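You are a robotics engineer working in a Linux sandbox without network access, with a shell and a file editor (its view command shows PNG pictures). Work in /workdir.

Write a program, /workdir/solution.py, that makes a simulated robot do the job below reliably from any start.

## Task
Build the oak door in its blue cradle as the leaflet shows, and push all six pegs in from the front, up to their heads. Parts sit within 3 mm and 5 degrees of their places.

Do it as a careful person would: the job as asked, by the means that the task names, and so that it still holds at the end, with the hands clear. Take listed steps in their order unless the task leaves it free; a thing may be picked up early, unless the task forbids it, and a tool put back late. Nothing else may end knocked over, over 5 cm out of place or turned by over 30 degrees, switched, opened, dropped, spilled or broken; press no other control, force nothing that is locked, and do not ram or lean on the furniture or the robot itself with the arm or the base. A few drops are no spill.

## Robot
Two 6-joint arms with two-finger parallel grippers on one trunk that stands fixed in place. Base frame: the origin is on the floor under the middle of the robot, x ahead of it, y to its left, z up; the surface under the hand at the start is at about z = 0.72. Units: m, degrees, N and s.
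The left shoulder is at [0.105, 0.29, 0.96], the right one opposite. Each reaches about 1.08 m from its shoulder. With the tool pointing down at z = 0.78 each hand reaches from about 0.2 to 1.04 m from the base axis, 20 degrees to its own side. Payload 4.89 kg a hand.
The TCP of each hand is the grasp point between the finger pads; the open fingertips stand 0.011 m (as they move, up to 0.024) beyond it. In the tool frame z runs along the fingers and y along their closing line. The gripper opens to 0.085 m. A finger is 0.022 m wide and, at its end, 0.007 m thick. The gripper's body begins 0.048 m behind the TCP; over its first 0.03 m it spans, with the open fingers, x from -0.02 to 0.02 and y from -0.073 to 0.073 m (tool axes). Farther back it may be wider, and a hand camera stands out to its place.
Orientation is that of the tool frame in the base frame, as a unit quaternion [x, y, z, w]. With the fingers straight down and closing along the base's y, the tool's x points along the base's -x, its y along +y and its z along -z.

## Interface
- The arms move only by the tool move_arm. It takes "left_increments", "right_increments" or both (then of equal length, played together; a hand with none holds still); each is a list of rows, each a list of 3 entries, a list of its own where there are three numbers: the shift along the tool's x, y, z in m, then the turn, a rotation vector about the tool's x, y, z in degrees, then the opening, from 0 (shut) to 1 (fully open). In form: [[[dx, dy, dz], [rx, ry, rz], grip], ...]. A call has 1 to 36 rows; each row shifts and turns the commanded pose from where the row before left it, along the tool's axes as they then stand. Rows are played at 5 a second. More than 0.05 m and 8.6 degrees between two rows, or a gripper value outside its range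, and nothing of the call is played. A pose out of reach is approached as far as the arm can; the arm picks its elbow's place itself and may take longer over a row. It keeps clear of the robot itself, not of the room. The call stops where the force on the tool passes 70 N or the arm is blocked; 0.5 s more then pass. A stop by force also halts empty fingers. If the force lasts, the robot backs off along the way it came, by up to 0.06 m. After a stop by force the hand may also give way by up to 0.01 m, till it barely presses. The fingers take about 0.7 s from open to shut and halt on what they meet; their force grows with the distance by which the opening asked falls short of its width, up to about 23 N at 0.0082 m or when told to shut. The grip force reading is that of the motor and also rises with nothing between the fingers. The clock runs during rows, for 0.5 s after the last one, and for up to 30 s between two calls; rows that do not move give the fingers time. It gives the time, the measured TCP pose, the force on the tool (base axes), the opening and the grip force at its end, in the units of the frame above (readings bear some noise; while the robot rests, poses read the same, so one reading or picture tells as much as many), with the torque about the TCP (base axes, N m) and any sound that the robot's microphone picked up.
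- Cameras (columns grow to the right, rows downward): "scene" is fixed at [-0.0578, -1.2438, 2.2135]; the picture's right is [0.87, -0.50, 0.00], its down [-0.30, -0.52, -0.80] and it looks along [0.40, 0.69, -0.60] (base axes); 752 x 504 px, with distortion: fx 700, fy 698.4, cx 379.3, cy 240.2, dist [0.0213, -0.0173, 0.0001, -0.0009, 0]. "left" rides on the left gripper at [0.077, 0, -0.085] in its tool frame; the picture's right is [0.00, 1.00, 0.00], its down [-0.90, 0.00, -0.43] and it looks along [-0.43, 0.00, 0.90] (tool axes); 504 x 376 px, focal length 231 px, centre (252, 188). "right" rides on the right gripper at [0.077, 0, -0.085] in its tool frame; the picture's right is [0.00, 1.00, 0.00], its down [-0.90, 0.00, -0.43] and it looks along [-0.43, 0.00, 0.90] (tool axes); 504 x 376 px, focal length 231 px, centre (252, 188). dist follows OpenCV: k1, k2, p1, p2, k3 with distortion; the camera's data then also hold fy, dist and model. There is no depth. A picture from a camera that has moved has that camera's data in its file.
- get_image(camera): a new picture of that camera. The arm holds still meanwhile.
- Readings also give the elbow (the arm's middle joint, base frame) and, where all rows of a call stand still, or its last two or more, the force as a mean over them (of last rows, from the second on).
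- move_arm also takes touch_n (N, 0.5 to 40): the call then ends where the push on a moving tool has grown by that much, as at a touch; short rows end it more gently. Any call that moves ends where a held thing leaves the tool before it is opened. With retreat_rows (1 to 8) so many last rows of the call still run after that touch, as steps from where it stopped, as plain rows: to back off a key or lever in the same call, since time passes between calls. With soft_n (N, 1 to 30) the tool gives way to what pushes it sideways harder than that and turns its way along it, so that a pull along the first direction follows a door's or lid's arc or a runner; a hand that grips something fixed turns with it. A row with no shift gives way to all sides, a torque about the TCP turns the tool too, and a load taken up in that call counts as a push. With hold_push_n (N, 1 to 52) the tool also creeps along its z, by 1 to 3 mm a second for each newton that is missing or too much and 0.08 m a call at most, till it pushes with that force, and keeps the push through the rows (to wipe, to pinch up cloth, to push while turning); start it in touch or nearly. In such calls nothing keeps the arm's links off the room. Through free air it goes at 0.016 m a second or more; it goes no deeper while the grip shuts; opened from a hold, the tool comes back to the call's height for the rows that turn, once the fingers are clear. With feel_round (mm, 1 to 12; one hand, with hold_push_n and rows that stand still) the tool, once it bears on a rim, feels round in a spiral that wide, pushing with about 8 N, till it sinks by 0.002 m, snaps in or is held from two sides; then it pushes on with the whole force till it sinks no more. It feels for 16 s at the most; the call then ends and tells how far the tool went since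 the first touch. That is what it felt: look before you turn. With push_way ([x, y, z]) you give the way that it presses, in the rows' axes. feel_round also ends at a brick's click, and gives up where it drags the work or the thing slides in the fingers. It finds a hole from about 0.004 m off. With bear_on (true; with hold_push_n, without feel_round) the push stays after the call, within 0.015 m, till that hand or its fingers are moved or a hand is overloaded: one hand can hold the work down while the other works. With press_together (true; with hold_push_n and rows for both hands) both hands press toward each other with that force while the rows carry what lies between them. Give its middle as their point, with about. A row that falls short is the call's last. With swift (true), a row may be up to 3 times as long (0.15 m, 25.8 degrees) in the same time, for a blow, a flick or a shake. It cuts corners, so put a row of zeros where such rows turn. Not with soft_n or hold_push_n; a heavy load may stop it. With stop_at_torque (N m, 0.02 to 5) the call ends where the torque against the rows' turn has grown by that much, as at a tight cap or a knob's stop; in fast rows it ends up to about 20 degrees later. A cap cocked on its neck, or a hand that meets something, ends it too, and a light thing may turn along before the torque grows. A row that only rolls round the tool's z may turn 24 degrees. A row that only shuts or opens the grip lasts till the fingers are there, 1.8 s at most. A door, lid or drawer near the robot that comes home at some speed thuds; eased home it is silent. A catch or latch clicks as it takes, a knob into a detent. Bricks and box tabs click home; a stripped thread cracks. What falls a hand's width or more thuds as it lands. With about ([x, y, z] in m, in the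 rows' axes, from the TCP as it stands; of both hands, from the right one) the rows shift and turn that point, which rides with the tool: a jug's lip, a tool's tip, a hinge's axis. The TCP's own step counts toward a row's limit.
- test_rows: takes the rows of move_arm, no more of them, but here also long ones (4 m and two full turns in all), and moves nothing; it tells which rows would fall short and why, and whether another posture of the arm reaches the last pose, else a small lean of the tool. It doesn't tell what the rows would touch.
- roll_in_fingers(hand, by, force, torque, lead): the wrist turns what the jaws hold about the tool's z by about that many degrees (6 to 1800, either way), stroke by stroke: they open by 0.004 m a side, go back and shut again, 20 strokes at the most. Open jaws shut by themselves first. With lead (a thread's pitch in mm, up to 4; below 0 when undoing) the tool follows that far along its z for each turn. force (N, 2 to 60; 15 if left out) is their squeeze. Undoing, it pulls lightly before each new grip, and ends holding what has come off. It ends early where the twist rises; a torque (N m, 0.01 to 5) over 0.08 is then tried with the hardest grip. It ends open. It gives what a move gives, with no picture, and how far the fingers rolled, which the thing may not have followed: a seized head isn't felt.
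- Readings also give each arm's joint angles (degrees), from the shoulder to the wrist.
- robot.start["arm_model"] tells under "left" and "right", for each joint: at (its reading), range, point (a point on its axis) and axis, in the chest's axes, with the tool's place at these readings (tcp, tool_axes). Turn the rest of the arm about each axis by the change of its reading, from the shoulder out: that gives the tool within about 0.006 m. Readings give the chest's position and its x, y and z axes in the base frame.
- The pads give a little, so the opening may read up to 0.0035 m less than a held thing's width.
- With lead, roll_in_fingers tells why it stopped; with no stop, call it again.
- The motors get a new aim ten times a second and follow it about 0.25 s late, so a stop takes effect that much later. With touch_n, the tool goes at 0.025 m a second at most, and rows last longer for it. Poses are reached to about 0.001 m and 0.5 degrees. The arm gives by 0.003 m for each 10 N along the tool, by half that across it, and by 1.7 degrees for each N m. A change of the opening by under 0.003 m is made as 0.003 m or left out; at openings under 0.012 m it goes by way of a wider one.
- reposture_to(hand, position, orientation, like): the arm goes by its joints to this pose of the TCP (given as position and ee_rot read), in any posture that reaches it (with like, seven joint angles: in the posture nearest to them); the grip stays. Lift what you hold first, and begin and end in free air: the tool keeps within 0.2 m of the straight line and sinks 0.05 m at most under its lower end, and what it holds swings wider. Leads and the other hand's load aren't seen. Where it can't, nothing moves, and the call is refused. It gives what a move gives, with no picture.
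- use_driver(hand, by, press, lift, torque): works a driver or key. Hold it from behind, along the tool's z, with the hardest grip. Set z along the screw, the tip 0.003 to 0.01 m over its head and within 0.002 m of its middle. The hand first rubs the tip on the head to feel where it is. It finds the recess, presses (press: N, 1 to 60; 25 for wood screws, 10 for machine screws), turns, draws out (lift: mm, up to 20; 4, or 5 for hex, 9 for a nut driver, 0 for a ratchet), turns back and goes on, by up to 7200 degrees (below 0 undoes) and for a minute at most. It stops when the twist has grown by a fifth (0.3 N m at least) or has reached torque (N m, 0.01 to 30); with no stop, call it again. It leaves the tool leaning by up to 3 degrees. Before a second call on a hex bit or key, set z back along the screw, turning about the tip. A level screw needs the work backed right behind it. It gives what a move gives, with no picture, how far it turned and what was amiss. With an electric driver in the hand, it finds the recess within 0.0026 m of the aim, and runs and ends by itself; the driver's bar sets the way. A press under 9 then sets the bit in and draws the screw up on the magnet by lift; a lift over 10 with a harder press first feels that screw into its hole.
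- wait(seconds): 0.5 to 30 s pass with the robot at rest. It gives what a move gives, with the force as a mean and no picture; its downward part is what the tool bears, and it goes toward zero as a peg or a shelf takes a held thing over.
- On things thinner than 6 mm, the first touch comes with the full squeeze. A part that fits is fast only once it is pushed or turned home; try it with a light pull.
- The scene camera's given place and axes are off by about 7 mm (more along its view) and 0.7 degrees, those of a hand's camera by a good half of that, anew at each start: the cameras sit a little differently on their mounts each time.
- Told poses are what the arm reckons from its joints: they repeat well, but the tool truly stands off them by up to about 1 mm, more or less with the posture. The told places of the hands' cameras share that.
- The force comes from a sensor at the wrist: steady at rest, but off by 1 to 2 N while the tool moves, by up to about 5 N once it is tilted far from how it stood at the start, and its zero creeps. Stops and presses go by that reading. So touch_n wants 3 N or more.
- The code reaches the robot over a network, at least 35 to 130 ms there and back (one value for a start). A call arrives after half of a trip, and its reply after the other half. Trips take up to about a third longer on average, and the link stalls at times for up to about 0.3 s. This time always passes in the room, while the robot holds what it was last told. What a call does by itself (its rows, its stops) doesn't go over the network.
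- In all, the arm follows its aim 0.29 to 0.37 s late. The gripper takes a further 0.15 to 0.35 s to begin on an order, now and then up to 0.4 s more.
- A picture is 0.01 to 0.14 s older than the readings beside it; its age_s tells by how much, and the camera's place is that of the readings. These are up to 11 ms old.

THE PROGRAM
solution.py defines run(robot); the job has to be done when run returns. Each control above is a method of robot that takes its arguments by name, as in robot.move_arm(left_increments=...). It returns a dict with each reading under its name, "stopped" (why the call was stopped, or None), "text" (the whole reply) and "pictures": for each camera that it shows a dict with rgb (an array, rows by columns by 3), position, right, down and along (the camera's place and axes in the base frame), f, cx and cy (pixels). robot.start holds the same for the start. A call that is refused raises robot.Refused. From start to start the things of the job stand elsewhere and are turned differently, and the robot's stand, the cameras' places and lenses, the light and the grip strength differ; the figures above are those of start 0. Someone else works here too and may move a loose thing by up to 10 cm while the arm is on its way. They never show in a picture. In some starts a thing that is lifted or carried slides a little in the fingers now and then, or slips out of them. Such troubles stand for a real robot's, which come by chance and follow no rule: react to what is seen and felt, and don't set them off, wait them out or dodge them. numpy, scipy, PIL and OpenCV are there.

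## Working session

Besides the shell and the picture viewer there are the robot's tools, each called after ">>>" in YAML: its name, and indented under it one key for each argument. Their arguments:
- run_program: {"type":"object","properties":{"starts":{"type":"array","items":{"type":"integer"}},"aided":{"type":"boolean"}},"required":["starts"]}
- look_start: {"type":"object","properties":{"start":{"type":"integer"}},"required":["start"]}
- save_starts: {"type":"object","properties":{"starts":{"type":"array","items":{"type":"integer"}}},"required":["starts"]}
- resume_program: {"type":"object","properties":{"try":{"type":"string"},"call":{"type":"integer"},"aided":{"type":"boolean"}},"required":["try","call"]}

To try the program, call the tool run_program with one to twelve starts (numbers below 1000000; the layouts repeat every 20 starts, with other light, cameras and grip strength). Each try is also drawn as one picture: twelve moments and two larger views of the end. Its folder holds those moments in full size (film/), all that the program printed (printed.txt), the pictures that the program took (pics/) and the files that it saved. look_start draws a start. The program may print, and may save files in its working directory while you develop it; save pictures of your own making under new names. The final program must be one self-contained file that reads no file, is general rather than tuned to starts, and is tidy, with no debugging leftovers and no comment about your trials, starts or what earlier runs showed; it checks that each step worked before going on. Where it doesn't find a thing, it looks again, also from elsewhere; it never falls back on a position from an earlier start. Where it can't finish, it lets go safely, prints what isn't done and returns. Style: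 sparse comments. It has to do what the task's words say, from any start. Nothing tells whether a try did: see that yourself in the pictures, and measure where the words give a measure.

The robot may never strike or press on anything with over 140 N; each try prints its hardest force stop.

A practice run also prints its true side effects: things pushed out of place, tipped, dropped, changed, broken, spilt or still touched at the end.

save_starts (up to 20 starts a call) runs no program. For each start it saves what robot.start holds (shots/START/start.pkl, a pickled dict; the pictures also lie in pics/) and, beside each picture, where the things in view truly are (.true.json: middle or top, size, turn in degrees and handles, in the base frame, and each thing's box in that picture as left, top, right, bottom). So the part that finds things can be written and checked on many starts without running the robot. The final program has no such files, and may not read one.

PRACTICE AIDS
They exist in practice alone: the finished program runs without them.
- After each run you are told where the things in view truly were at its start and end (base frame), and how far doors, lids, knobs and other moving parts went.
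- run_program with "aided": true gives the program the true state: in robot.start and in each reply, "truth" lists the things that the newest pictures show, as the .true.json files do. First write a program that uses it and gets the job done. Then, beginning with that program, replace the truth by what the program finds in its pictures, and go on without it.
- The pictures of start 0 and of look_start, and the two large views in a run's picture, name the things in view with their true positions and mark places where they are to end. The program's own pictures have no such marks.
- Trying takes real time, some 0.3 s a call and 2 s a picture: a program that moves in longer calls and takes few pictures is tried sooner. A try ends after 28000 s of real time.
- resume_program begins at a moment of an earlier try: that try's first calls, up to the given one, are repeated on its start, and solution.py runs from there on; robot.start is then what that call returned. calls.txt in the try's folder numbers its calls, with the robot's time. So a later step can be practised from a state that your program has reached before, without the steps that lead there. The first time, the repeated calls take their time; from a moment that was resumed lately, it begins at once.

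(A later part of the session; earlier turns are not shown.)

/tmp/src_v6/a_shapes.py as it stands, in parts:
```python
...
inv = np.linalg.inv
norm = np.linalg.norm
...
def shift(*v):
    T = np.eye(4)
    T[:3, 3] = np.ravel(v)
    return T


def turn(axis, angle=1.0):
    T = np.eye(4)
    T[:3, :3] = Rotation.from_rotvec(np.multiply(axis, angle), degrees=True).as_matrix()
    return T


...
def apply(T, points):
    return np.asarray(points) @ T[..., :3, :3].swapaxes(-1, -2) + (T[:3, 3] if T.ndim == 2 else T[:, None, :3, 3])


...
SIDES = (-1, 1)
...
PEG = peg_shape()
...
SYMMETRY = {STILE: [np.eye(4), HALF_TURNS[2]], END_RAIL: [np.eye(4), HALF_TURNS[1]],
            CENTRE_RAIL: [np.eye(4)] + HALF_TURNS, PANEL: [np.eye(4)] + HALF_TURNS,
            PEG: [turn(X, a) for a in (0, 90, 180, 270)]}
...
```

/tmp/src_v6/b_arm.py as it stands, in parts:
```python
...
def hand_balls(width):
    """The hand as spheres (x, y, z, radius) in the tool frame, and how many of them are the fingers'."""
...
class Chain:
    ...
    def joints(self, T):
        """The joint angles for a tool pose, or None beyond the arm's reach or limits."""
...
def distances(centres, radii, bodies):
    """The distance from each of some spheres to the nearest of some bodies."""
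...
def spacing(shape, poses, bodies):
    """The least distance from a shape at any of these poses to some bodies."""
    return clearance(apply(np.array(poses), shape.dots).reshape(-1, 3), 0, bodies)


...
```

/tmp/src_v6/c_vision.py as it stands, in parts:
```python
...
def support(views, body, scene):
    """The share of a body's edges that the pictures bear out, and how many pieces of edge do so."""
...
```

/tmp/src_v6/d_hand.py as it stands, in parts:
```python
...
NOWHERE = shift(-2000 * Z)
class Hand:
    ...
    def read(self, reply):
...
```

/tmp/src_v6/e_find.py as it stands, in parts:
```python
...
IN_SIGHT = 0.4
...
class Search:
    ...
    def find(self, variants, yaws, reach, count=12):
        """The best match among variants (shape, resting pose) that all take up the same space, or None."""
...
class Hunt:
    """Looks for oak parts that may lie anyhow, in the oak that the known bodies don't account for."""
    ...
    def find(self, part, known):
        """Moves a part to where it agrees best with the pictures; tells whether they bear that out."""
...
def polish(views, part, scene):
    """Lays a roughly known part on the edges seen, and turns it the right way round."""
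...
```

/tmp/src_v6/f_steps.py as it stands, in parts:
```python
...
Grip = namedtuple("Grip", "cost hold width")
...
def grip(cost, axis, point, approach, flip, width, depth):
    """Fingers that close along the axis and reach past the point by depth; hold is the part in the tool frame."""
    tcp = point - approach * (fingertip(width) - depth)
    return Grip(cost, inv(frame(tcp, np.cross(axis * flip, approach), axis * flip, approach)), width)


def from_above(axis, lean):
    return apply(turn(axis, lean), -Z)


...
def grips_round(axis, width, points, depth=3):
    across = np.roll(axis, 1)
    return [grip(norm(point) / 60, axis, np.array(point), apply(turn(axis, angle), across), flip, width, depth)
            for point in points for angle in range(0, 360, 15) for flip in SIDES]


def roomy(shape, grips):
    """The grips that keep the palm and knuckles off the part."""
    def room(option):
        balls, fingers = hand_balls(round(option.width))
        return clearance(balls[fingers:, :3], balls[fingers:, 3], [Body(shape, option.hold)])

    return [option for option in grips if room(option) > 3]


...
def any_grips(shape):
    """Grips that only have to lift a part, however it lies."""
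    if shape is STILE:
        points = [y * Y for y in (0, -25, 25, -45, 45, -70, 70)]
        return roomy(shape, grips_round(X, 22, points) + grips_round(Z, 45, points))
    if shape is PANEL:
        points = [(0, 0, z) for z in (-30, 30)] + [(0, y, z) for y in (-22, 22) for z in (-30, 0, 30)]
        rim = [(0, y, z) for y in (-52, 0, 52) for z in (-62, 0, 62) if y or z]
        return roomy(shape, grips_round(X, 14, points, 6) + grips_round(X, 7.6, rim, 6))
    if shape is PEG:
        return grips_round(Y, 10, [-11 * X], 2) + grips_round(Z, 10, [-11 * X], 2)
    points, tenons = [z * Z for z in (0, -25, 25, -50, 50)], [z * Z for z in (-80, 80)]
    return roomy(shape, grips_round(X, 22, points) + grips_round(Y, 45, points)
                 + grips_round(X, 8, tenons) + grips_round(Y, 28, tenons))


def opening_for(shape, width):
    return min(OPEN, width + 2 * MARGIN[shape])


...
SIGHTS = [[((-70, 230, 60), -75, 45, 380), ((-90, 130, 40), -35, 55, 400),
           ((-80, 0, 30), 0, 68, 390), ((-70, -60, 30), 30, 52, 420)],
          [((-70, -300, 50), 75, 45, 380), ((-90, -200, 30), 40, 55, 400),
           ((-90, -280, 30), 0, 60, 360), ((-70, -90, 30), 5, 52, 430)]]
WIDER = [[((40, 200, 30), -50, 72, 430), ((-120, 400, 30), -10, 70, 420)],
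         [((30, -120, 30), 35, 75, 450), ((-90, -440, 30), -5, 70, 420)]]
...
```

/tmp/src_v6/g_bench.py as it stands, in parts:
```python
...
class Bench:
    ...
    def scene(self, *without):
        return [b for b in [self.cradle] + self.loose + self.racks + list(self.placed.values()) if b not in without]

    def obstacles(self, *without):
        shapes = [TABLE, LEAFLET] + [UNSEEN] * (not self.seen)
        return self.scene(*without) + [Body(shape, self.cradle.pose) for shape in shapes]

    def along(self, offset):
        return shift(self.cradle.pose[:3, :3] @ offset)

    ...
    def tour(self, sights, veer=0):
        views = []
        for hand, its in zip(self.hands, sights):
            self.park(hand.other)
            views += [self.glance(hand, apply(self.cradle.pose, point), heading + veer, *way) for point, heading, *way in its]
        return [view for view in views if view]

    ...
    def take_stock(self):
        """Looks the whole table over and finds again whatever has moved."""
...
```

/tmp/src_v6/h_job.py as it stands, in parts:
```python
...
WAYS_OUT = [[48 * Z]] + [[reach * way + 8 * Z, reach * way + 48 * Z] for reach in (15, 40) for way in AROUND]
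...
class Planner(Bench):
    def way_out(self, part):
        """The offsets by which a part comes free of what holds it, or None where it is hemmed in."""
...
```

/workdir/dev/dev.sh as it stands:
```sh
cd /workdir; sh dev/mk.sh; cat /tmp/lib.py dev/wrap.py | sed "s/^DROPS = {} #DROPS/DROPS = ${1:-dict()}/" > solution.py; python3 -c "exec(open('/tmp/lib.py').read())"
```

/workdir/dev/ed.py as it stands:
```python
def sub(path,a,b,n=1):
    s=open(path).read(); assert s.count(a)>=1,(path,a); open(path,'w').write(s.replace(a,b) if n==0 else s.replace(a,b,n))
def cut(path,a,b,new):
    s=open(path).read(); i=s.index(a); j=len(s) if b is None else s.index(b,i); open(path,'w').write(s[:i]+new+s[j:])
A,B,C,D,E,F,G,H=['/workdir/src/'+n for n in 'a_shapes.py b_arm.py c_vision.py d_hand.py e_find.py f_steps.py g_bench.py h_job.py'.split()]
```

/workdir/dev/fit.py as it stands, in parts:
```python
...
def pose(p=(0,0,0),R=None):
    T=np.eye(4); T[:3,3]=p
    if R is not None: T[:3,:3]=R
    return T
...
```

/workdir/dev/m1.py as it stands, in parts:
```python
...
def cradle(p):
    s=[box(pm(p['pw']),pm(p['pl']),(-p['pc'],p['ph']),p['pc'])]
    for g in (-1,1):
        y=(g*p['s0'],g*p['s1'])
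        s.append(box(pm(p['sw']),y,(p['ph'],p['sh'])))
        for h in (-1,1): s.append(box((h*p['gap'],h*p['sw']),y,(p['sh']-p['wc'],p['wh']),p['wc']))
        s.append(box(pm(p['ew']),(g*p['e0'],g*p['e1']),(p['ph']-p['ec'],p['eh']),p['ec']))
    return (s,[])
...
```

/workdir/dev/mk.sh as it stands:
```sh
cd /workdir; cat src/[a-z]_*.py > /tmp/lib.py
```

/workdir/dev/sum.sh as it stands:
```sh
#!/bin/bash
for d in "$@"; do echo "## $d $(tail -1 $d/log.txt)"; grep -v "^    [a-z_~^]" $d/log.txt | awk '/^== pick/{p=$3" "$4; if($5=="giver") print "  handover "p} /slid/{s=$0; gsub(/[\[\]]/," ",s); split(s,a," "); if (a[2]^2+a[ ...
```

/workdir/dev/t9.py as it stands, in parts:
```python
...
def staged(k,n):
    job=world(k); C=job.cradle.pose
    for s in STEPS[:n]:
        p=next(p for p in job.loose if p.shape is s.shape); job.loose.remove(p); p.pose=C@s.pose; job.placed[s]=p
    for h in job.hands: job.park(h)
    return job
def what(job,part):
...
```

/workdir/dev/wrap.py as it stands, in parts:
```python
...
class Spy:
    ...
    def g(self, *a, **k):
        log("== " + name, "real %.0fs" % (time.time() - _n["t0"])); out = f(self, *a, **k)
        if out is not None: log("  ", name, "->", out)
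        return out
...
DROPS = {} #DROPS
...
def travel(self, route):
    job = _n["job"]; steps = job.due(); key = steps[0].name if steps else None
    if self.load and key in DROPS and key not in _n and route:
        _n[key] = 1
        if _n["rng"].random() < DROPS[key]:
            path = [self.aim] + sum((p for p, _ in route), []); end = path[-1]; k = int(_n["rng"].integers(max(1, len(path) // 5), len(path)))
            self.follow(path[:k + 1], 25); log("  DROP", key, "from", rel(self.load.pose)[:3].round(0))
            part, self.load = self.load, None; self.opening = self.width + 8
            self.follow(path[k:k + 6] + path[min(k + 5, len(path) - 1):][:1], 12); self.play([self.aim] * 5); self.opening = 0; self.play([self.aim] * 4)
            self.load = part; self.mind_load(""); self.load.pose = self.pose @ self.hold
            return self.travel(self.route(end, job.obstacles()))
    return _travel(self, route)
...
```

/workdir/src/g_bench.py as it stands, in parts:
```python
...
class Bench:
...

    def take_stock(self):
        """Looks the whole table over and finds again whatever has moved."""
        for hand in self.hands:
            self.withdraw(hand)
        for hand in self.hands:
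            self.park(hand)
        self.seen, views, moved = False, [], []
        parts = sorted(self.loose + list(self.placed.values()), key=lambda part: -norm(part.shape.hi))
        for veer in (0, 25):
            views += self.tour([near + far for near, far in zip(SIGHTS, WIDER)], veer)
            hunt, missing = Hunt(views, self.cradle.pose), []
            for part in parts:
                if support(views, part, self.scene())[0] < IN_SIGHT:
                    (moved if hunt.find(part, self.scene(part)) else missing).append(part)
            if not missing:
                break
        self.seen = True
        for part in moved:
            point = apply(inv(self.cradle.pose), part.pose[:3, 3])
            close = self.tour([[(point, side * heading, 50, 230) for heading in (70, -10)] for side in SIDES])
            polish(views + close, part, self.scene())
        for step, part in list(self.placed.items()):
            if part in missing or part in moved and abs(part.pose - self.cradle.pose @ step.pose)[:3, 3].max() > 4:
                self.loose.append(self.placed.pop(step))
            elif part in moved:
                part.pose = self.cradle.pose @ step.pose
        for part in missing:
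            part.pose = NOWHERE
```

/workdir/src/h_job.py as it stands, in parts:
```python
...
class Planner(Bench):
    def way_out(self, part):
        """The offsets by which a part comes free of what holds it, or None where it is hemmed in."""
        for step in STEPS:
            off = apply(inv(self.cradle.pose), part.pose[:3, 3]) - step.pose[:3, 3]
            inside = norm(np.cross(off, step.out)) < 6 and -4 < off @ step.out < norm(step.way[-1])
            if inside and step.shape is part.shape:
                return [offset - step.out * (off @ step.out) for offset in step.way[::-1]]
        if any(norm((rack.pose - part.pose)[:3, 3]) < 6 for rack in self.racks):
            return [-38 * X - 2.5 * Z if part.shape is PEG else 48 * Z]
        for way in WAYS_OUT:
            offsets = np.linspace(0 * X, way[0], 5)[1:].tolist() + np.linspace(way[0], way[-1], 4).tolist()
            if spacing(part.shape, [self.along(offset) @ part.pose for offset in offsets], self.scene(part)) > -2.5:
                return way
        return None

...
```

```bash
cd /workdir && export OMP_NUM_THREADS=1 OPENBLAS_NUM_THREADS=1 && cat > /tmp/e1.py <<'EOF'
exec(open('/workdir/dev/ed.py').read())
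sub(F,'''def roomy(shape, grips):''','''def grips_on_lying_peg(cost, axis, width, point, leans):
    """The pads end just above what the peg lies on, whichever side of it is up."""
    options = []
    for lean, flip, same in itertools.product(leans, SIDES, SYMMETRY[PEG]):
        approach = from_above(axis, lean)
        ahead = 11 * approach * (1, 1, 0)
        hold = grip(0, axis, point + ahead + (norm(ahead) - 3) * Z, approach, flip, width, 0).hold
        options.append(Grip(cost + abs(lean) / 20, hold @ same, width))
    return options


def roomy(shape, grips):''')
sub(F,'''        return grips_round(Y, 10, [-11 * X], 2) + grips_round(Z, 10, [-11 * X], 2)
''','''        leans, standing = range(-60, 61, 15), grips_round(Y, 10, [-11 * X], 2) + grips_round(Z, 10, [-11 * X], 2)
        ways = [(0, Y, 10, -11 * X, leans), (1, Y, 10, -5 * X, leans), (3, X, 39, 0 * X, leans)]
        ways += [(3, X, 39, 7 * s * Y, [0]) for s in SIDES]
        return sum((grips_on_lying_peg(*way) for way in ways), [g._replace(cost=4) for g in standing])
''')
cut(G,'''    def take_stock(self):''',None,'''    def take_stock(self):
        """Looks the whole table over and finds again whatever has moved."""
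        for action, hand in itertools.product((self.withdraw, self.park), self.hands):
            action(hand)
        self.seen, views, moved = False, [], []
        for veer in (0, 25) if self.setbacks < 2 else self.random.uniform(-40, 40, 2):
            views += self.tour([near + far for near, far in zip(SIGHTS, WIDER)], veer)
            hunt, missing = Hunt(views, self.cradle.pose), []
            for part in sorted(self.loose, key=lambda part: -norm(part.shape.hi)):
                if support(views, part, self.scene())[0] < IN_SIGHT:
                    (moved if hunt.find(part, self.scene(part)) else missing).append(part)
            if not missing:
                break
        self.seen = True
        for part in missing:
            part.pose = NOWHERE
        for part in dict.fromkeys(part for part in moved if part not in missing):
            point = apply(inv(self.cradle.pose), part.pose[:3, 3])
            close = self.tour([[(point, side * heading, 50, 230) for heading in (70, -10)] for side in SIDES])
            polish(views + close, part, self.scene())
''')
EOF
python3 /tmp/e1.py && sh dev/mk.sh && cat > dev/t10.py <<'EOF'
exec(open('/workdir/dev/t9.py').read().split("if __name__=='__main__':\n  for k in map(int,sys.argv[1:]):\n    for n")[0])
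rng=np.random.default_rng(1)
for k in map(int,sys.argv[1:]):
    job=staged(k,8); C=job.cradle.pose; p=next(p for p in job.loose if p.shape is PEG); res={}
    for q in job.loose:
        if q is not p: q.pose=NOWHERE
    for i in range(120):
        zone=['open','near','plate'][i%3]
        x={'open':rng.uniform(-310,-70),'near':rng.uniform(-70,-48),'plate':rng.uniform(-42,-5)}[zone]; y=rng.uniform(-450,230) if zone=='open' else rng.uniform(-210,210)
        yaw=rng.uniform(0,360); p.pose=C@shift(x,y,5+11.6*(zone=='plate'))@turn(Z,yaw)@turn(X,90*rng.integers(4))
        if spacing(PEG,[p.pose],job.scene(p))<-.5: continue
        t=time.time(); w=what(job,p); res.setdefault(zone,[]).append(w!='NONE')
        if w=='NONE': print(k,zone,round(x),round(y),round(yaw),w,'way',job.way_out(p) is not None,'%.1fs'%(time.time()-t),flush=True)
    print(k,{z:(sum(v),len(v)) for z,v in res.items()})
EOF
(python3 dev/t10.py 0 > /tmp/o0 2>&1 & python3 dev/t10.py 4 > /tmp/o1 2>&1; wait; cat /tmp/o0 /tmp/o1)
```

```text
0 plate -23 -161 224 NONE way True 0.7s
0 plate -15 141 101 NONE way True 0.8s
0 near -61 -200 242 NONE way True 0.8s
0 near -63 -135 143 NONE way True 0.6s
0 plate -38 56 137 NONE way True 0.6s
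0 plate -32 111 251 NONE way True 0.6s
0 near -54 -45 83 NONE way True 0.6s
0 near -54 -89 282 NONE way True 0.6s
0 plate -6 17 279 NONE way True 0.8s
0 plate -40 -137 69 NONE way True 0.7s
0 plate -19 -161 41 NONE way True 0.8s
0 plate -28 25 223 NONE way True 0.5s
0 near -63 -6 135 NONE way True 0.5s
0 near -62 -124 127 NONE way True 0.6s
0 plate -32 -46 192 NONE way True 0.5s
0 plate -21 -155 258 NONE way True 0.6s
0 plate -34 26 280 NONE way True 0.7s
0 plate -26 41 180 NONE way True 0.6s
0 plate -28 -1 65 NONE way True 0.6s
0 open -113 -302 126 NONE way True 0.9s
0 plate -39 63 133 NONE way True 0.5s
0 plate -14 -143 72 NONE way True 0.9s
0 plate -13 209 171 NONE way True 0.5s
0 {'open': (34, 35), 'near': (14, 20), 'plate': (5, 21)}
4 plate -23 -161 224 NONE way True 0.6s
4 plate -15 141 101 NONE way True 1.0s
4 near -61 -200 242 NONE way True 0.6s
4 near -63 -135 143 NONE way True 0.6s
4 plate -38 56 137 NONE way True 0.7s
4 plate -32 111 251 NONE way True 0.8s
4 near -54 -45 83 NONE way True 0.8s
4 near -54 -89 282 NONE way True 0.7s
4 plate -6 17 279 NONE way True 0.9s
4 plate -40 -137 69 NONE way True 0.6s
4 plate -19 -161 41 NONE way True 0.7s
4 plate -28 25 223 NONE way True 0.6s
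4 near -63 -6 135 NONE way True 0.7s
4 near -62 -124 127 NONE way True 0.6s
4 plate -32 -46 192 NONE way True 0.5s
4 plate -21 -155 258 NONE way True 0.6s
4 plate -34 26 280 NONE way True 0.9s
4 plate -26 41 180 NONE way True 0.9s
4 plate -28 -1 65 NONE way True 0.7s
4 open -113 -302 126 NONE way True 0.5s
4 plate -39 63 133 NONE way True 0.7s
4 plate -14 -143 72 NONE way True 0.8s
4 plate -13 209 171 NONE way True 0.6s
4 {'open': (34, 35), 'near': (14, 20), 'plate': (5, 21)}
```

```bash
cd /workdir && export OMP_NUM_THREADS=1 OPENBLAS_NUM_THREADS=1 && cat > /tmp/e2.py <<'EOF'
exec(open('/workdir/dev/ed.py').read())
cut(F,'''def grips_on_lying_peg(''','''def roomy(''','''def grips_on_lying_peg(cost, skew, width, point, most):
    """The pads end just above what the peg lies on, whichever side of it is up; they close askew of its y."""
    axis, options = apply(turn(Z, skew), Y), []
    for lean, side, flip in itertools.product((0, 10, 20, 30, 45, 60, 72), SIDES, SIDES):
        approach = from_above(axis, side * lean)
        ahead = 11 * approach * (1, 1, 0)
        hold = grip(0, axis, point + ahead + (norm(ahead) - 3) * Z, approach, flip, width, 0).hold
        options += [Grip(cost + lean / 20, hold @ same, width) for same in SYMMETRY[PEG] if lean <= most]
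    return options


''')
cut(F,'''        leans, standing =''','''    points, tenons''','''        ways = [(abs(skew) / 7, skew, 10 + abs(skew) / 5, x * X, 90) for skew in range(-40, 41, 20) for x in (-11, -6)]
        ways += [(4 + abs(skew) / 7, 90 + skew, 39, (abs(skew) / 3, y, 0), 10 if y else 90)
                 for skew in (0, -15, 15) for y in (0, -6, 6)]
        standing = grips_round(Y, 10, [-11 * X], 2) + grips_round(Z, 10, [-11 * X], 2)
        return sum((grips_on_lying_peg(*way) for way in ways), [option._replace(cost=4) for option in standing])
''')
EOF
python3 /tmp/e2.py && sh dev/mk.sh && (python3 dev/t10.py 0 > /tmp/o0 2>&1 & python3 dev/t10.py 4 > /tmp/o1 2>&1; wait; cat /tmp/o0; tail -1 /tmp/o1)
```

```text
0 plate -23 -161 224 NONE way True 3.1s
0 plate -15 141 101 NONE way True 3.0s
0 plate -32 111 251 NONE way True 2.5s
0 near -54 -45 83 NONE way True 2.6s
0 near -54 -89 282 NONE way True 2.7s
0 plate -6 17 279 NONE way True 3.0s
0 plate -19 -161 41 NONE way True 3.1s
0 plate -28 25 223 NONE way True 1.8s
0 plate -33 -3 188 NONE way True 1.8s
0 plate -32 -46 192 NONE way True 1.9s
0 plate -21 -155 258 NONE way True 2.5s
0 plate -34 26 280 NONE way True 2.3s
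0 plate -26 41 180 NONE way True 2.5s
0 plate -28 -1 65 NONE way True 2.6s
0 open -113 -302 126 NONE way True 3.9s
0 plate -14 -143 72 NONE way True 3.0s
0 {'open': (34, 35), 'near': (18, 20), 'plate': (8, 21)}
4 {'open': (35, 35), 'near': (18, 20), 'plate': (8, 21)}
```

```bash
cd /workdir && export OMP_NUM_THREADS=1 OPENBLAS_NUM_THREADS=1 && cat > /tmp/e3.py <<'EOF'
exec(open('/workdir/dev/ed.py').read())
sub(H,'''        for way in WAYS_OUT:
            offsets''','''        door = list(self.placed.values())
        for way in sorted(WAYS_OUT, key=lambda way: -min(35, spacing(part.shape, [self.along(way[-1]) @ part.pose], door))):
            offsets''')
EOF
python3 /tmp/e3.py && sh dev/mk.sh && (python3 dev/t10.py 0 > /tmp/o0 2>&1 & python3 dev/t10.py 4 > /tmp/o1 2>&1; wait; cat /tmp/o0; tail -1 /tmp/o1)
```

```text
0 plate -23 -161 224 NONE way True 3.3s
0 plate -15 141 101 NONE way True 3.0s
0 near -54 -45 83 NONE way True 2.5s
0 near -54 -89 282 NONE way True 2.7s
0 plate -6 17 279 NONE way True 2.9s
0 plate -19 -161 41 NONE way True 3.3s
0 plate -32 -46 192 NONE way True 2.3s
0 plate -21 -155 258 NONE way True 3.1s
0 plate -26 41 180 NONE way True 2.1s
0 plate -28 -1 65 NONE way True 2.7s
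0 open -113 -302 126 NONE way True 3.3s
0 plate -14 -143 72 NONE way True 2.8s
0 {'open': (34, 35), 'near': (18, 20), 'plate': (12, 21)}
4 {'open': (35, 35), 'near': (18, 20), 'plate': (12, 21)}
```

```bash
cd /workdir && export OMP_NUM_THREADS=1 OPENBLAS_NUM_THREADS=1 && cat > dev/t11.py <<'EOF'
exec(open('/workdir/dev/t9.py').read().split("if __name__=='__main__':\n  for k in map(int,sys.argv[1:]):\n    for n")[0])
job=staged(0,8); C=job.cradle.pose; p=next(p for p in job.loose if p.shape is PEG)
for x,y,yaw in ((-54,-45,83),(-32,-46,192),(-26,41,180),(-28,-1,65),(-21,-155,258),(-23,-161,224)):
    p.pose=C@shift(x,y,5+11.6*(x>-44))@turn(Z,yaw); way=job.way_out(p); out=[]
    for g in any_grips(PEG):
        T=p.pose@inv(g.hold)
        if T[2,2]>0.05: continue
        b=hand_balls(round(opening_for(PEG,g.width)))[0]; poses=[T,T@shift(-45*Z)]+[job.along(o)@T for o in way]
        d=np.array([distances(apply(P,b[:,:3]),b[:,3],job.obstacles(p)) for P in poses]); i,j=np.unravel_index(d.argmin(),d.shape)
        out.append((d.min().round(1),'pose%d'%i,b[j].round(0).tolist(),apply(inv(C)@poses[i],b[j,:3]).round(0).tolist(),g.width,T[:3,2].round(2).tolist(),[h.chain.joints(T) is not None for h in job.hands]))
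    print(x,y,yaw,np.round(way).tolist()); [print('   ',*o) for o in sorted(out,key=lambda o:-o[0])[:3]]
EOF
python3 dev/t11.py
```

```text
-54 -45 83 [[0.0, 0.0, 48.0]]
    -0.3 pose0 [-8.0, 29.0, 17.0, 4.0] [-48.0, -16.0, 11.0] 39 [0.17, -0.02, -0.98] [True, False]
    -0.7 pose0 [0.0, 29.0, 17.0, 4.0] [-48.0, -16.0, 12.0] 39 [0.5, -0.06, -0.87] [True, False]
    -0.7 pose0 [0.0, -29.0, 17.0, 4.0] [-48.0, -16.0, 12.0] 39 [0.5, -0.06, -0.87] [False, False]
-32 -46 192 [[-40.0, 0.0, 8.0], [-40.0, 0.0, 48.0]]
    -6.6 pose0 [8.0, 19.0, 20.0, 4.0] [-27.0, -65.0, 32.0] 18.0 [0.84, -0.45, -0.31] [True, False]
    -7.3 pose0 [-4.0, 24.0, 14.0, 4.0] [-43.0, -33.0, -3.0] 18.0 [0.78, -0.15, -0.61] [True, False]
    -7.3 pose0 [4.0, -24.0, 14.0, 4.0] [-43.0, -33.0, -3.0] 18.0 [0.78, -0.15, -0.61] [True, False]
-26 41 180 [[-40.0, 0.0, 8.0], [-40.0, 0.0, 48.0]]
    -6.6 pose0 [8.0, -19.0, 20.0, 4.0] [-25.0, 61.0, 32.0] 18.0 [0.73, 0.61, -0.31] [True, False]
    -6.8 pose0 [12.0, 42.0, -20.0, 8.0] [-10.0, -9.0, 49.0] 18.0 [0.73, 0.61, -0.31] [True, False]
    -7.5 pose0 [-4.0, 20.0, 14.0, 4.0] [-18.0, 61.0, 25.0] 10 [0.71, -0.0, -0.71] [True, False]
-28 -1 65 [[-40.0, 0.0, 8.0], [-40.0, 0.0, 48.0]]
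    3.3 pose0 [-43.0, -10.0, -91.0, 15.0] [-133.0, 33.0, 18.0] 39 [0.94, -0.17, -0.31] [False, False]
    2.8 pose0 [12.0, -52.0, -23.0, 8.0] [-41.0, 59.0, 56.0] 39 [0.85, -0.15, -0.5] [True, False]
    2.7 pose0 [12.0, 42.0, -20.0, 8.0] [-41.0, -61.0, 49.0] 18.0 [0.86, 0.4, -0.31] [True, False]
-21 -155 258 [[-40.0, 0.0, 8.0], [-40.0, 0.0, 48.0]]
    -4.2 pose0 [8.0, 29.0, 17.0, 4.0] [-20.0, -185.0, 33.0] 39 [0.93, -0.2, -0.31] [False, False]
    -5.1 pose0 [8.0, 29.0, 17.0, 4.0] [-19.0, -185.0, 32.0] 39 [0.85, -0.18, -0.5] [False, False]
    -7.7 pose0 [-8.0, -29.0, 17.0, 4.0] [-23.0, -125.0, 8.0] 39 [0.92, -0.2, -0.34] [False, False]
-23 -161 224 [[-40.0, 0.0, 8.0], [-40.0, 0.0, 48.0]]
    -1.0 pose0 [-4.0, -24.0, 5.0, 4.0] [-16.0, -177.0, 38.0] 18.0 [0.71, 0.05, -0.71] [True, True]
    -1.0 pose0 [4.0, 24.0, 5.0, 4.0] [-16.0, -177.0, 38.0] 18.0 [0.71, 0.05, -0.71] [True, True]
    -1.1 pose0 [4.0, 24.0, 5.0, 4.0] [-18.0, -178.0, 36.0] 18.0 [0.86, 0.06, -0.5] [False, True]
```

```bash
cd /workdir && python3 - <<'EOF'
exec(open('/workdir/dev/ed.py').read())
W='/workdir/dev/wrap.py'
sub(W,'''        _n[key] = 1
        if _n["rng"].random() < DROPS[key]:
''','''        if "peg" not in key: _n[key] = 1
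        if _n["rng"].random() < DROPS[key]:
            _n[key] = 1
''')
EOF
sh dev/dev.sh '{r+" "+s+" peg":.35 for r in ("lower","upper") for s in ("left","centre","right")}'; grep -n "^DROPS" solution.py
```

```text
1905:DROPS = {r+" "+s+" peg":.35 for r in ("lower","upper") for s in ("left","centre","right")}
```

>>> run_program:
  starts: [40,41,43,44]

```text
start 40: the program ran to its end; ended at 985 s after 456 calls; force stops 0; side effects: none; picture: runs/024_start40/film.png
truly, at the start (base frame, m): grooved door stile middle [0.76, 0.354, 0.742], turned -92.0 degrees; grooved door stile middle [0.683, 0.317, 0.742], turned -91.0 degrees; end door rail middle [0.71, 0.64, 0.823], turned -90.0 degrees; centre door rail middle [0.91, 0.64, 0.823], turned -90.0 degrees; end door rail middle [0.81, 0.64, 0.823], turned -90.0 degrees; raised door panel middle [0.84, 0.03, 0.798], turned -90.0 degrees; raised door panel middle [0.92, 0.03, 0.798], turned -90.0 degrees; square headed peg middle [0.741, 0.115, 0.753], turned -90.0 degrees; square headed peg middle [0.741, 0.077, 0.753], turned -90.0 degrees; square headed peg middle [0.741, 0.039, 0.753], turned -90.0 degrees; square headed peg middle [0.741, 0.001, 0.753], turned -90.0 degrees; square headed peg middle [0.741, -0.037, 0.753], turned -90.0 degrees; square headed peg middle [0.741, -0.075, 0.753], turned -90.0 degrees
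truly, at the end (base frame, m): grooved door stile middle [0.89, 0.35, 0.792], turned -90.0 degrees; grooved door stile middle [0.89, 0.35, 0.967], turned -90.0 degrees; end door rail middle [0.89, 0.508, 0.88], turned -90.0 degrees; centre door rail middle [0.89, 0.349, 0.88], turned -90.0 degrees; end door rail middle [0.89, 0.192, 0.88], turned 90.0 degrees; raised door panel middle [0.89, 0.427, 0.879], turned -90.0 degrees; raised door panel middle [0.89, 0.27, 0.879], turned -90.0 degrees; square headed peg middle [0.882, 0.507, 0.798], turned -89.0 degrees; square headed peg middle [0.882, 0.35, 0.798], turned -90.0 degrees; square headed peg middle [0.882, 0.192, 0.798], turned -90.0 degrees; square headed peg middle [0.882, 0.507, 0.962], turned -92.0 degrees; square headed peg middle [0.882, 0.349, 0.962], turned 57.0 degrees; square headed peg middle [0.882, 0.192, 0.962], turned -91.0 degrees
The door is built and all six pegs are in.

start 41: the program ran to its end; ended at 1268 s after 568 calls; force stops 0; side effects: none; picture: runs/024_start41/film.png
truly, at the start (base frame, m): grooved door stile middle [0.738, 0.156, 0.742], turned -104.0 degrees; grooved door stile middle [0.619, 0.093, 0.742], turned -101.0 degrees; end door rail middle [0.66, 0.39, 0.823], turned -90.0 degrees; centre door rail middle [0.86, 0.39, 0.823], turned -90.0 degrees; end door rail middle [0.76, 0.39, 0.823], turned -90.0 degrees; raised door panel middle [0.79, -0.22, 0.798], turned -90.0 degrees; raised door panel middle [0.87, -0.22, 0.798], turned -90.0 degrees; square headed peg middle [0.691, -0.135, 0.753], turned -90.0 degrees; square headed peg middle [0.691, -0.173, 0.753], turned -90.0 degrees; square headed peg middle [0.691, -0.211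, 0.753], turned -90.0 degrees; square headed peg middle [0.691, -0.249, 0.753], turned -90.0 degrees; square headed peg middle [0.691, -0.287, 0.753], turned -90.0 degrees; square headed peg middle [0.691, -0.325, 0.753], turned -90.0 degrees
truly, at the end (base frame, m): grooved door stile middle [0.84, 0.101, 0.792], turned -90.0 degrees; grooved door stile middle [0.84, 0.101, 0.967], turned -90.0 degrees; end door rail middle [0.84, 0.258, 0.88], turned -90.0 degrees; centre door rail middle [0.84, 0.101, 0.88], turned -90.0 degrees; end door rail middle [0.84, -0.057, 0.88], turned 90.0 degrees; raised door panel middle [0.84, 0.18, 0.879], turned -90.0 degrees; raised door panel middle [0.84, 0.022, 0.879], turned -90.0 degrees; square headed peg middle [0.832, -0.056, 0.962], turned -91.0 degrees; square headed peg middle [0.832, 0.258, 0.798], turned -91.0 degrees; square headed peg middle [0.832, 0.101, 0.798], turned -92.0 degrees; square headed peg middle [0.832, -0.057, 0.798], turned 137.0 degrees; square headed peg middle [0.832, 0.259, 0.962], turned 89.0 degrees; square headed peg middle [0.832, 0.102, 0.962], turned -92.0 degrees
The door is built and all six pegs are in.

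start 43: the program ran to its end; ended at 1036 s after 476 calls; force stops 0; side effects: none; picture: runs/024_start43/film.png
truly, at the start (base frame, m): grooved door stile middle [0.799, 0.225, 0.742], turned -98.0 degrees; grooved door stile middle [0.707, 0.282, 0.742], turned -89.0 degrees; end door rail middle [0.71, 0.54, 0.823], turned -90.0 degrees; centre door rail middle [0.91, 0.54, 0.823], turned -90.0 degrees; end door rail middle [0.81, 0.54, 0.823], turned -90.0 degrees; raised door panel middle [0.84, -0.07, 0.798], turned -90.0 degrees; raised door panel middle [0.92, -0.07, 0.798], turned -90.0 degrees; square headed peg middle [0.741, 0.015, 0.753], turned -90.0 degrees; square headed peg middle [0.741, -0.023, 0.753], turned -90.0 degrees; square headed peg middle [0.741, -0.061, 0.753], turned -90.0 degrees; square headed peg middle [0.741, -0.099, 0.753], turned -90.0 degrees; square headed peg middle [0.741, -0.137, 0.753], turned -90.0 degrees; square headed peg middle [0.741, -0.175, 0.753], turned -90.0 degrees
truly, at the end (base frame, m): grooved door stile middle [0.89, 0.25, 0.792], turned -90.0 degrees; grooved door stile middle [0.89, 0.25, 0.968], turned 90.0 degrees; end door rail middle [0.89, 0.408, 0.88], turned -90.0 degrees; centre door rail middle [0.89, 0.25, 0.88], turned -90.0 degrees; end door rail middle [0.89, 0.092, 0.88], turned 90.0 degrees; raised door panel middle [0.89, 0.328, 0.879], turned -90.0 degrees; raised door panel middle [0.89, 0.17, 0.879], turned 90.0 degrees; square headed peg middle [0.882, 0.407, 0.798], turned -89.0 degrees; square headed peg middle [0.882, 0.25, 0.798], turned -89.0 degrees; square headed peg middle [0.882, 0.093, 0.798], turned -90.0 degrees; square headed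 peg middle [0.882, 0.408, 0.962], turned -92.0 degrees; square headed peg middle [0.882, 0.25, 0.962], turned -69.0 degrees; square headed peg middle [0.882, 0.092, 0.962], turned -89.0 degrees
The door is built and all six pegs are in.

start 44: the program ran to its end; ended at 1124 s after 550 calls; force stops 0; side effects: none; picture: runs/024_start44/film.png
truly, at the start (base frame, m): grooved door stile middle [0.767, -0.119, 0.742], turned -91.0 degrees; grooved door stile middle [0.677, -0.142, 0.742], turned -85.0 degrees; end door rail middle [0.71, 0.14, 0.823], turned -90.0 degrees; centre door rail middle [0.91, 0.14, 0.823], turned -90.0 degrees; end door rail middle [0.81, 0.14, 0.823], turned -90.0 degrees; raised door panel middle [0.84, -0.47, 0.798], turned -90.0 degrees; raised door panel middle [0.92, -0.47, 0.798], turned -90.0 degrees; square headed peg middle [0.741, -0.385, 0.753], turned -90.0 degrees; square headed peg middle [0.741, -0.423, 0.753], turned -90.0 degrees; square headed peg middle [0.741, -0.461, 0.753], turned -90.0 degrees; square headed peg middle [0.741, -0.499, 0.753], turned -90.0 degrees; square headed peg middle [0.741, -0.537, 0.753], turned -90.0 degrees; square headed peg middle [0.741, -0.575, 0.753], turned -90.0 degrees
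truly, at the end (base frame, m): grooved door stile middle [0.89, -0.151, 0.792], turned 90.0 degrees; grooved door stile middle [0.89, -0.151, 0.967], turned -90.0 degrees; end door rail middle [0.89, 0.007, 0.88], turned -90.0 degrees; centre door rail middle [0.89, -0.151, 0.88], turned -90.0 degrees; end door rail middle [0.89, -0.309, 0.88], turned 90.0 degrees; raised door panel middle [0.89, -0.073, 0.879], turned -90.0 degrees; raised door panel middle [0.89, -0.231, 0.879], turned 90.0 degrees; square headed peg middle [0.882, 0.007, 0.798], turned -90.0 degrees; square headed peg middle [0.882, -0.308, 0.962], turned -91.0 degrees; square headed peg middle [0.882, -0.151, 0.798], turned -89.0 degrees; square headed peg middle [0.882, -0.308, 0.798], turned -91.0 degrees; square headed peg middle [0.881, 0.007, 0.962], turned -91.0 degrees; square headed peg middle [0.882, -0.151, 0.962], turned -89.0 degrees
The door is built and all six pegs are in.
```

```bash
cd /workdir; bash dev/sum.sh runs/024_*
```

```text
## runs/024_start40 done real 632s
 [peg left] DROP upper left peg from [-100. 166. 120.]
 [peg left] HUNT peg True tour 2 [-95. 166. 6.] up [-0.01 -0.02 1. ] sup 0.78 agree 0.30
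 [peg left] DROP upper centre peg from [-169. -131. 54.]
 [peg left] HUNT peg True tour 4 [-204. -155. 5.] up [-0.01 -0.05 1. ] sup 0.82 agree 0.64
 [peg left] DROP upper right peg from [-145. -161. 61.]
 [peg left] HUNT peg True tour 6 [-130. -163. 5.] up [0.01 0.01 1. ] sup 0.81 agree 0.67
 placed 13
## runs/024_start41 done real 797s
 [peg left] DROP lower left peg from [-171. 123. 27.]
 [peg left] HUNT peg True tour 2 [-175. 122. 6.] up [-0.02 0.75 0.66] sup 0.62 agree 0.50
 [peg right] DROP lower centre peg from [-174. -42. 41.]
 [peg right] HUNT peg True tour 4 [-175. -34. 6.] up [ 0. -0.6 0.8] sup 0.63 agree 0.45
 [peg right] DROP lower right peg from [-188. -228. 55.]
 [peg right] HUNT peg True tour 6 [-183. -202. 5.] up [-0.01 0.01 1. ] sup 0.77 agree 0.46
 [peg left] DROP upper left peg from [-146. -18. 153.]
 [peg left] HUNT peg True tour 8 [-140. 8. 5.] up [-0.01 -1. 0.1 ] sup 0.74 agree 0.24
 [peg left] == set_down real 715s
 [peg right] DROP upper right peg from [-214. -142. 20.]
 [peg right] HUNT peg True tour 10 [-209. -144. 5.] up [0. 0.11 0.99] sup 0.73 agree 0.54
 placed 13
## runs/024_start43 done real 646s
 [] HUNT stile True tour 2 [-184. 32. 23.] up [ 0. -0. -1.] sup 0.67 agree 0.53
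 [end left] slid [ 2. 6. -0.] views 2
 handover panel left
 [peg left] DROP lower left peg from [-170. -69. 62.]
 [peg left] HUNT peg True tour 4 [-178. -70. 5.] up [0.01 0.96 0.26] sup 0.68 agree 0.63
 [peg left] CHECK lower centre peg BAD [-3.4 0.1 -0.6 -0. -0. 0. ]
 [peg left] DROP upper centre peg from [-173. -42. 31.]
 [peg left] HUNT peg True tour 6 [-179. -50. 5.] up [-0.01 -1. 0.06] sup 0.73 agree 0.70
 placed 13
## runs/024_start44 done real 710s
 [end left] #55 lost at [ -4. 158. 267.]  of 5 thud
 [end left] HUNT end True tour 2 [-45. 156. 74.] up [ 0.66 -0. -0.75] sup 0.70 agree 0.70
 [end left] slid [-2. 4. -1.2] views 2
 [centre left] slid [ 4. 2. -1.2] views 2
 [panel right] slid [ 4. 6. -1.2] views 2
 [peg right] DROP lower centre peg from [-107. 2. 49.]
 [peg right] HUNT peg True tour 4 [-100. 1. 5.] up [-0.02 0.28 0.96] sup 0.66 agree 0.47
 [peg right] CHECK lower centre peg BAD [-3.5 -0.3 -0.8 0.1 -0. -0. ]
 [peg right] DROP lower right peg from [-126. -160. 41.]
 [peg right] HUNT peg True tour 6 [-126. -153. 6.] up [-0.01 -1. 0.04] sup 0.74 agree 0.65
 [peg right] DROP upper left peg from [-144. -41. 54.]
 [peg right] HUNT peg True tour 8 [-139. -33. 6.] up [-0. 0.97 -0.22] sup 0.72 agree 0.59
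 placed 13
```

```bash
cd /workdir && grep -A7 "HUNT peg" runs/024_start41/log.txt | grep -v "#" | head -5; grep "== pick peg" runs/024_start41/log.txt | cut -c1-120; sh dev/dev.sh '{"lower stile":.25,"left rail":.25,"right rail":.25,"centre rail":.25,"left panel":.5,"right panel":.5,"upper stile":.3}'
```

```text
  HUNT peg True tour 2 [-175.  122.    6.] up [-0.02  0.75  0.66] sup 0.62 agree 0.50
== pick peg left  cost 3.0 w10 z [ 0.5  -0.   -0.87] cam [-0.87 -0.   -0.5 ] real 385s
--
  HUNT peg True tour 4 [-175.  -34.    6.] up [ 0.  -0.6  0.8] sup 0.63 agree 0.45
== pick peg left  cost 8.6 w10 z [ 0.44 -0.01 -0.9 ] cam [-0.89  0.1  -0.44] real 494s
== pick peg left  cost 3.0 w10 z [ 0.5  -0.   -0.87] cam [-0.87  0.   -0.5 ] real 297s
== pick peg left  cost 3.0 w10 z [ 0.5  -0.   -0.87] cam [-0.87 -0.   -0.5 ] real 385s
== pick peg right  cost 2.8 w10 z [ 0.5   0.   -0.87] cam [-0.87 -0.01 -0.5 ] real 408s
== pick peg left  cost 8.6 w10 z [ 0.44 -0.01 -0.9 ] cam [-0.89  0.1  -0.44] real 494s
== pick peg right  cost 2.5 w10 z [ 0.5   0.   -0.87] cam [-0.87 -0.   -0.5 ] real 516s
== pick peg right  cost 8.5 w10 z [ 0.43 -0.04 -0.9 ] cam [-0.89  0.13 -0.43] real 574s
== pick peg left  cost 3.4 w10 z [ 0.5  -0.   -0.87] cam [-0.87 -0.   -0.5 ] real 597s
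== pick peg left  cost 8.6 w10 z [ 0.44  0.05 -0.9 ] cam [-0.9  -0.02 -0.44] real 656s
== pick peg right  cost 2.8 w10 z [ 0.5  -0.   -0.87] cam [-0.87 -0.   -0.5 ] real 680s
== pick peg left  cost 5.6 w39 z [-0.27 -0.19 -0.94] cam [ 0.75  0.57 -0.33] real 707s
== pick peg right  cost 4.4 w10 z [-0.   -0.37 -0.93] cam [ 0.01  0.93 -0.37] real 721s
== pick peg right  cost 8.7 w10 z [ 0.39 -0.19 -0.9 ] cam [-0.75  0.5  -0.43] real 775s
```

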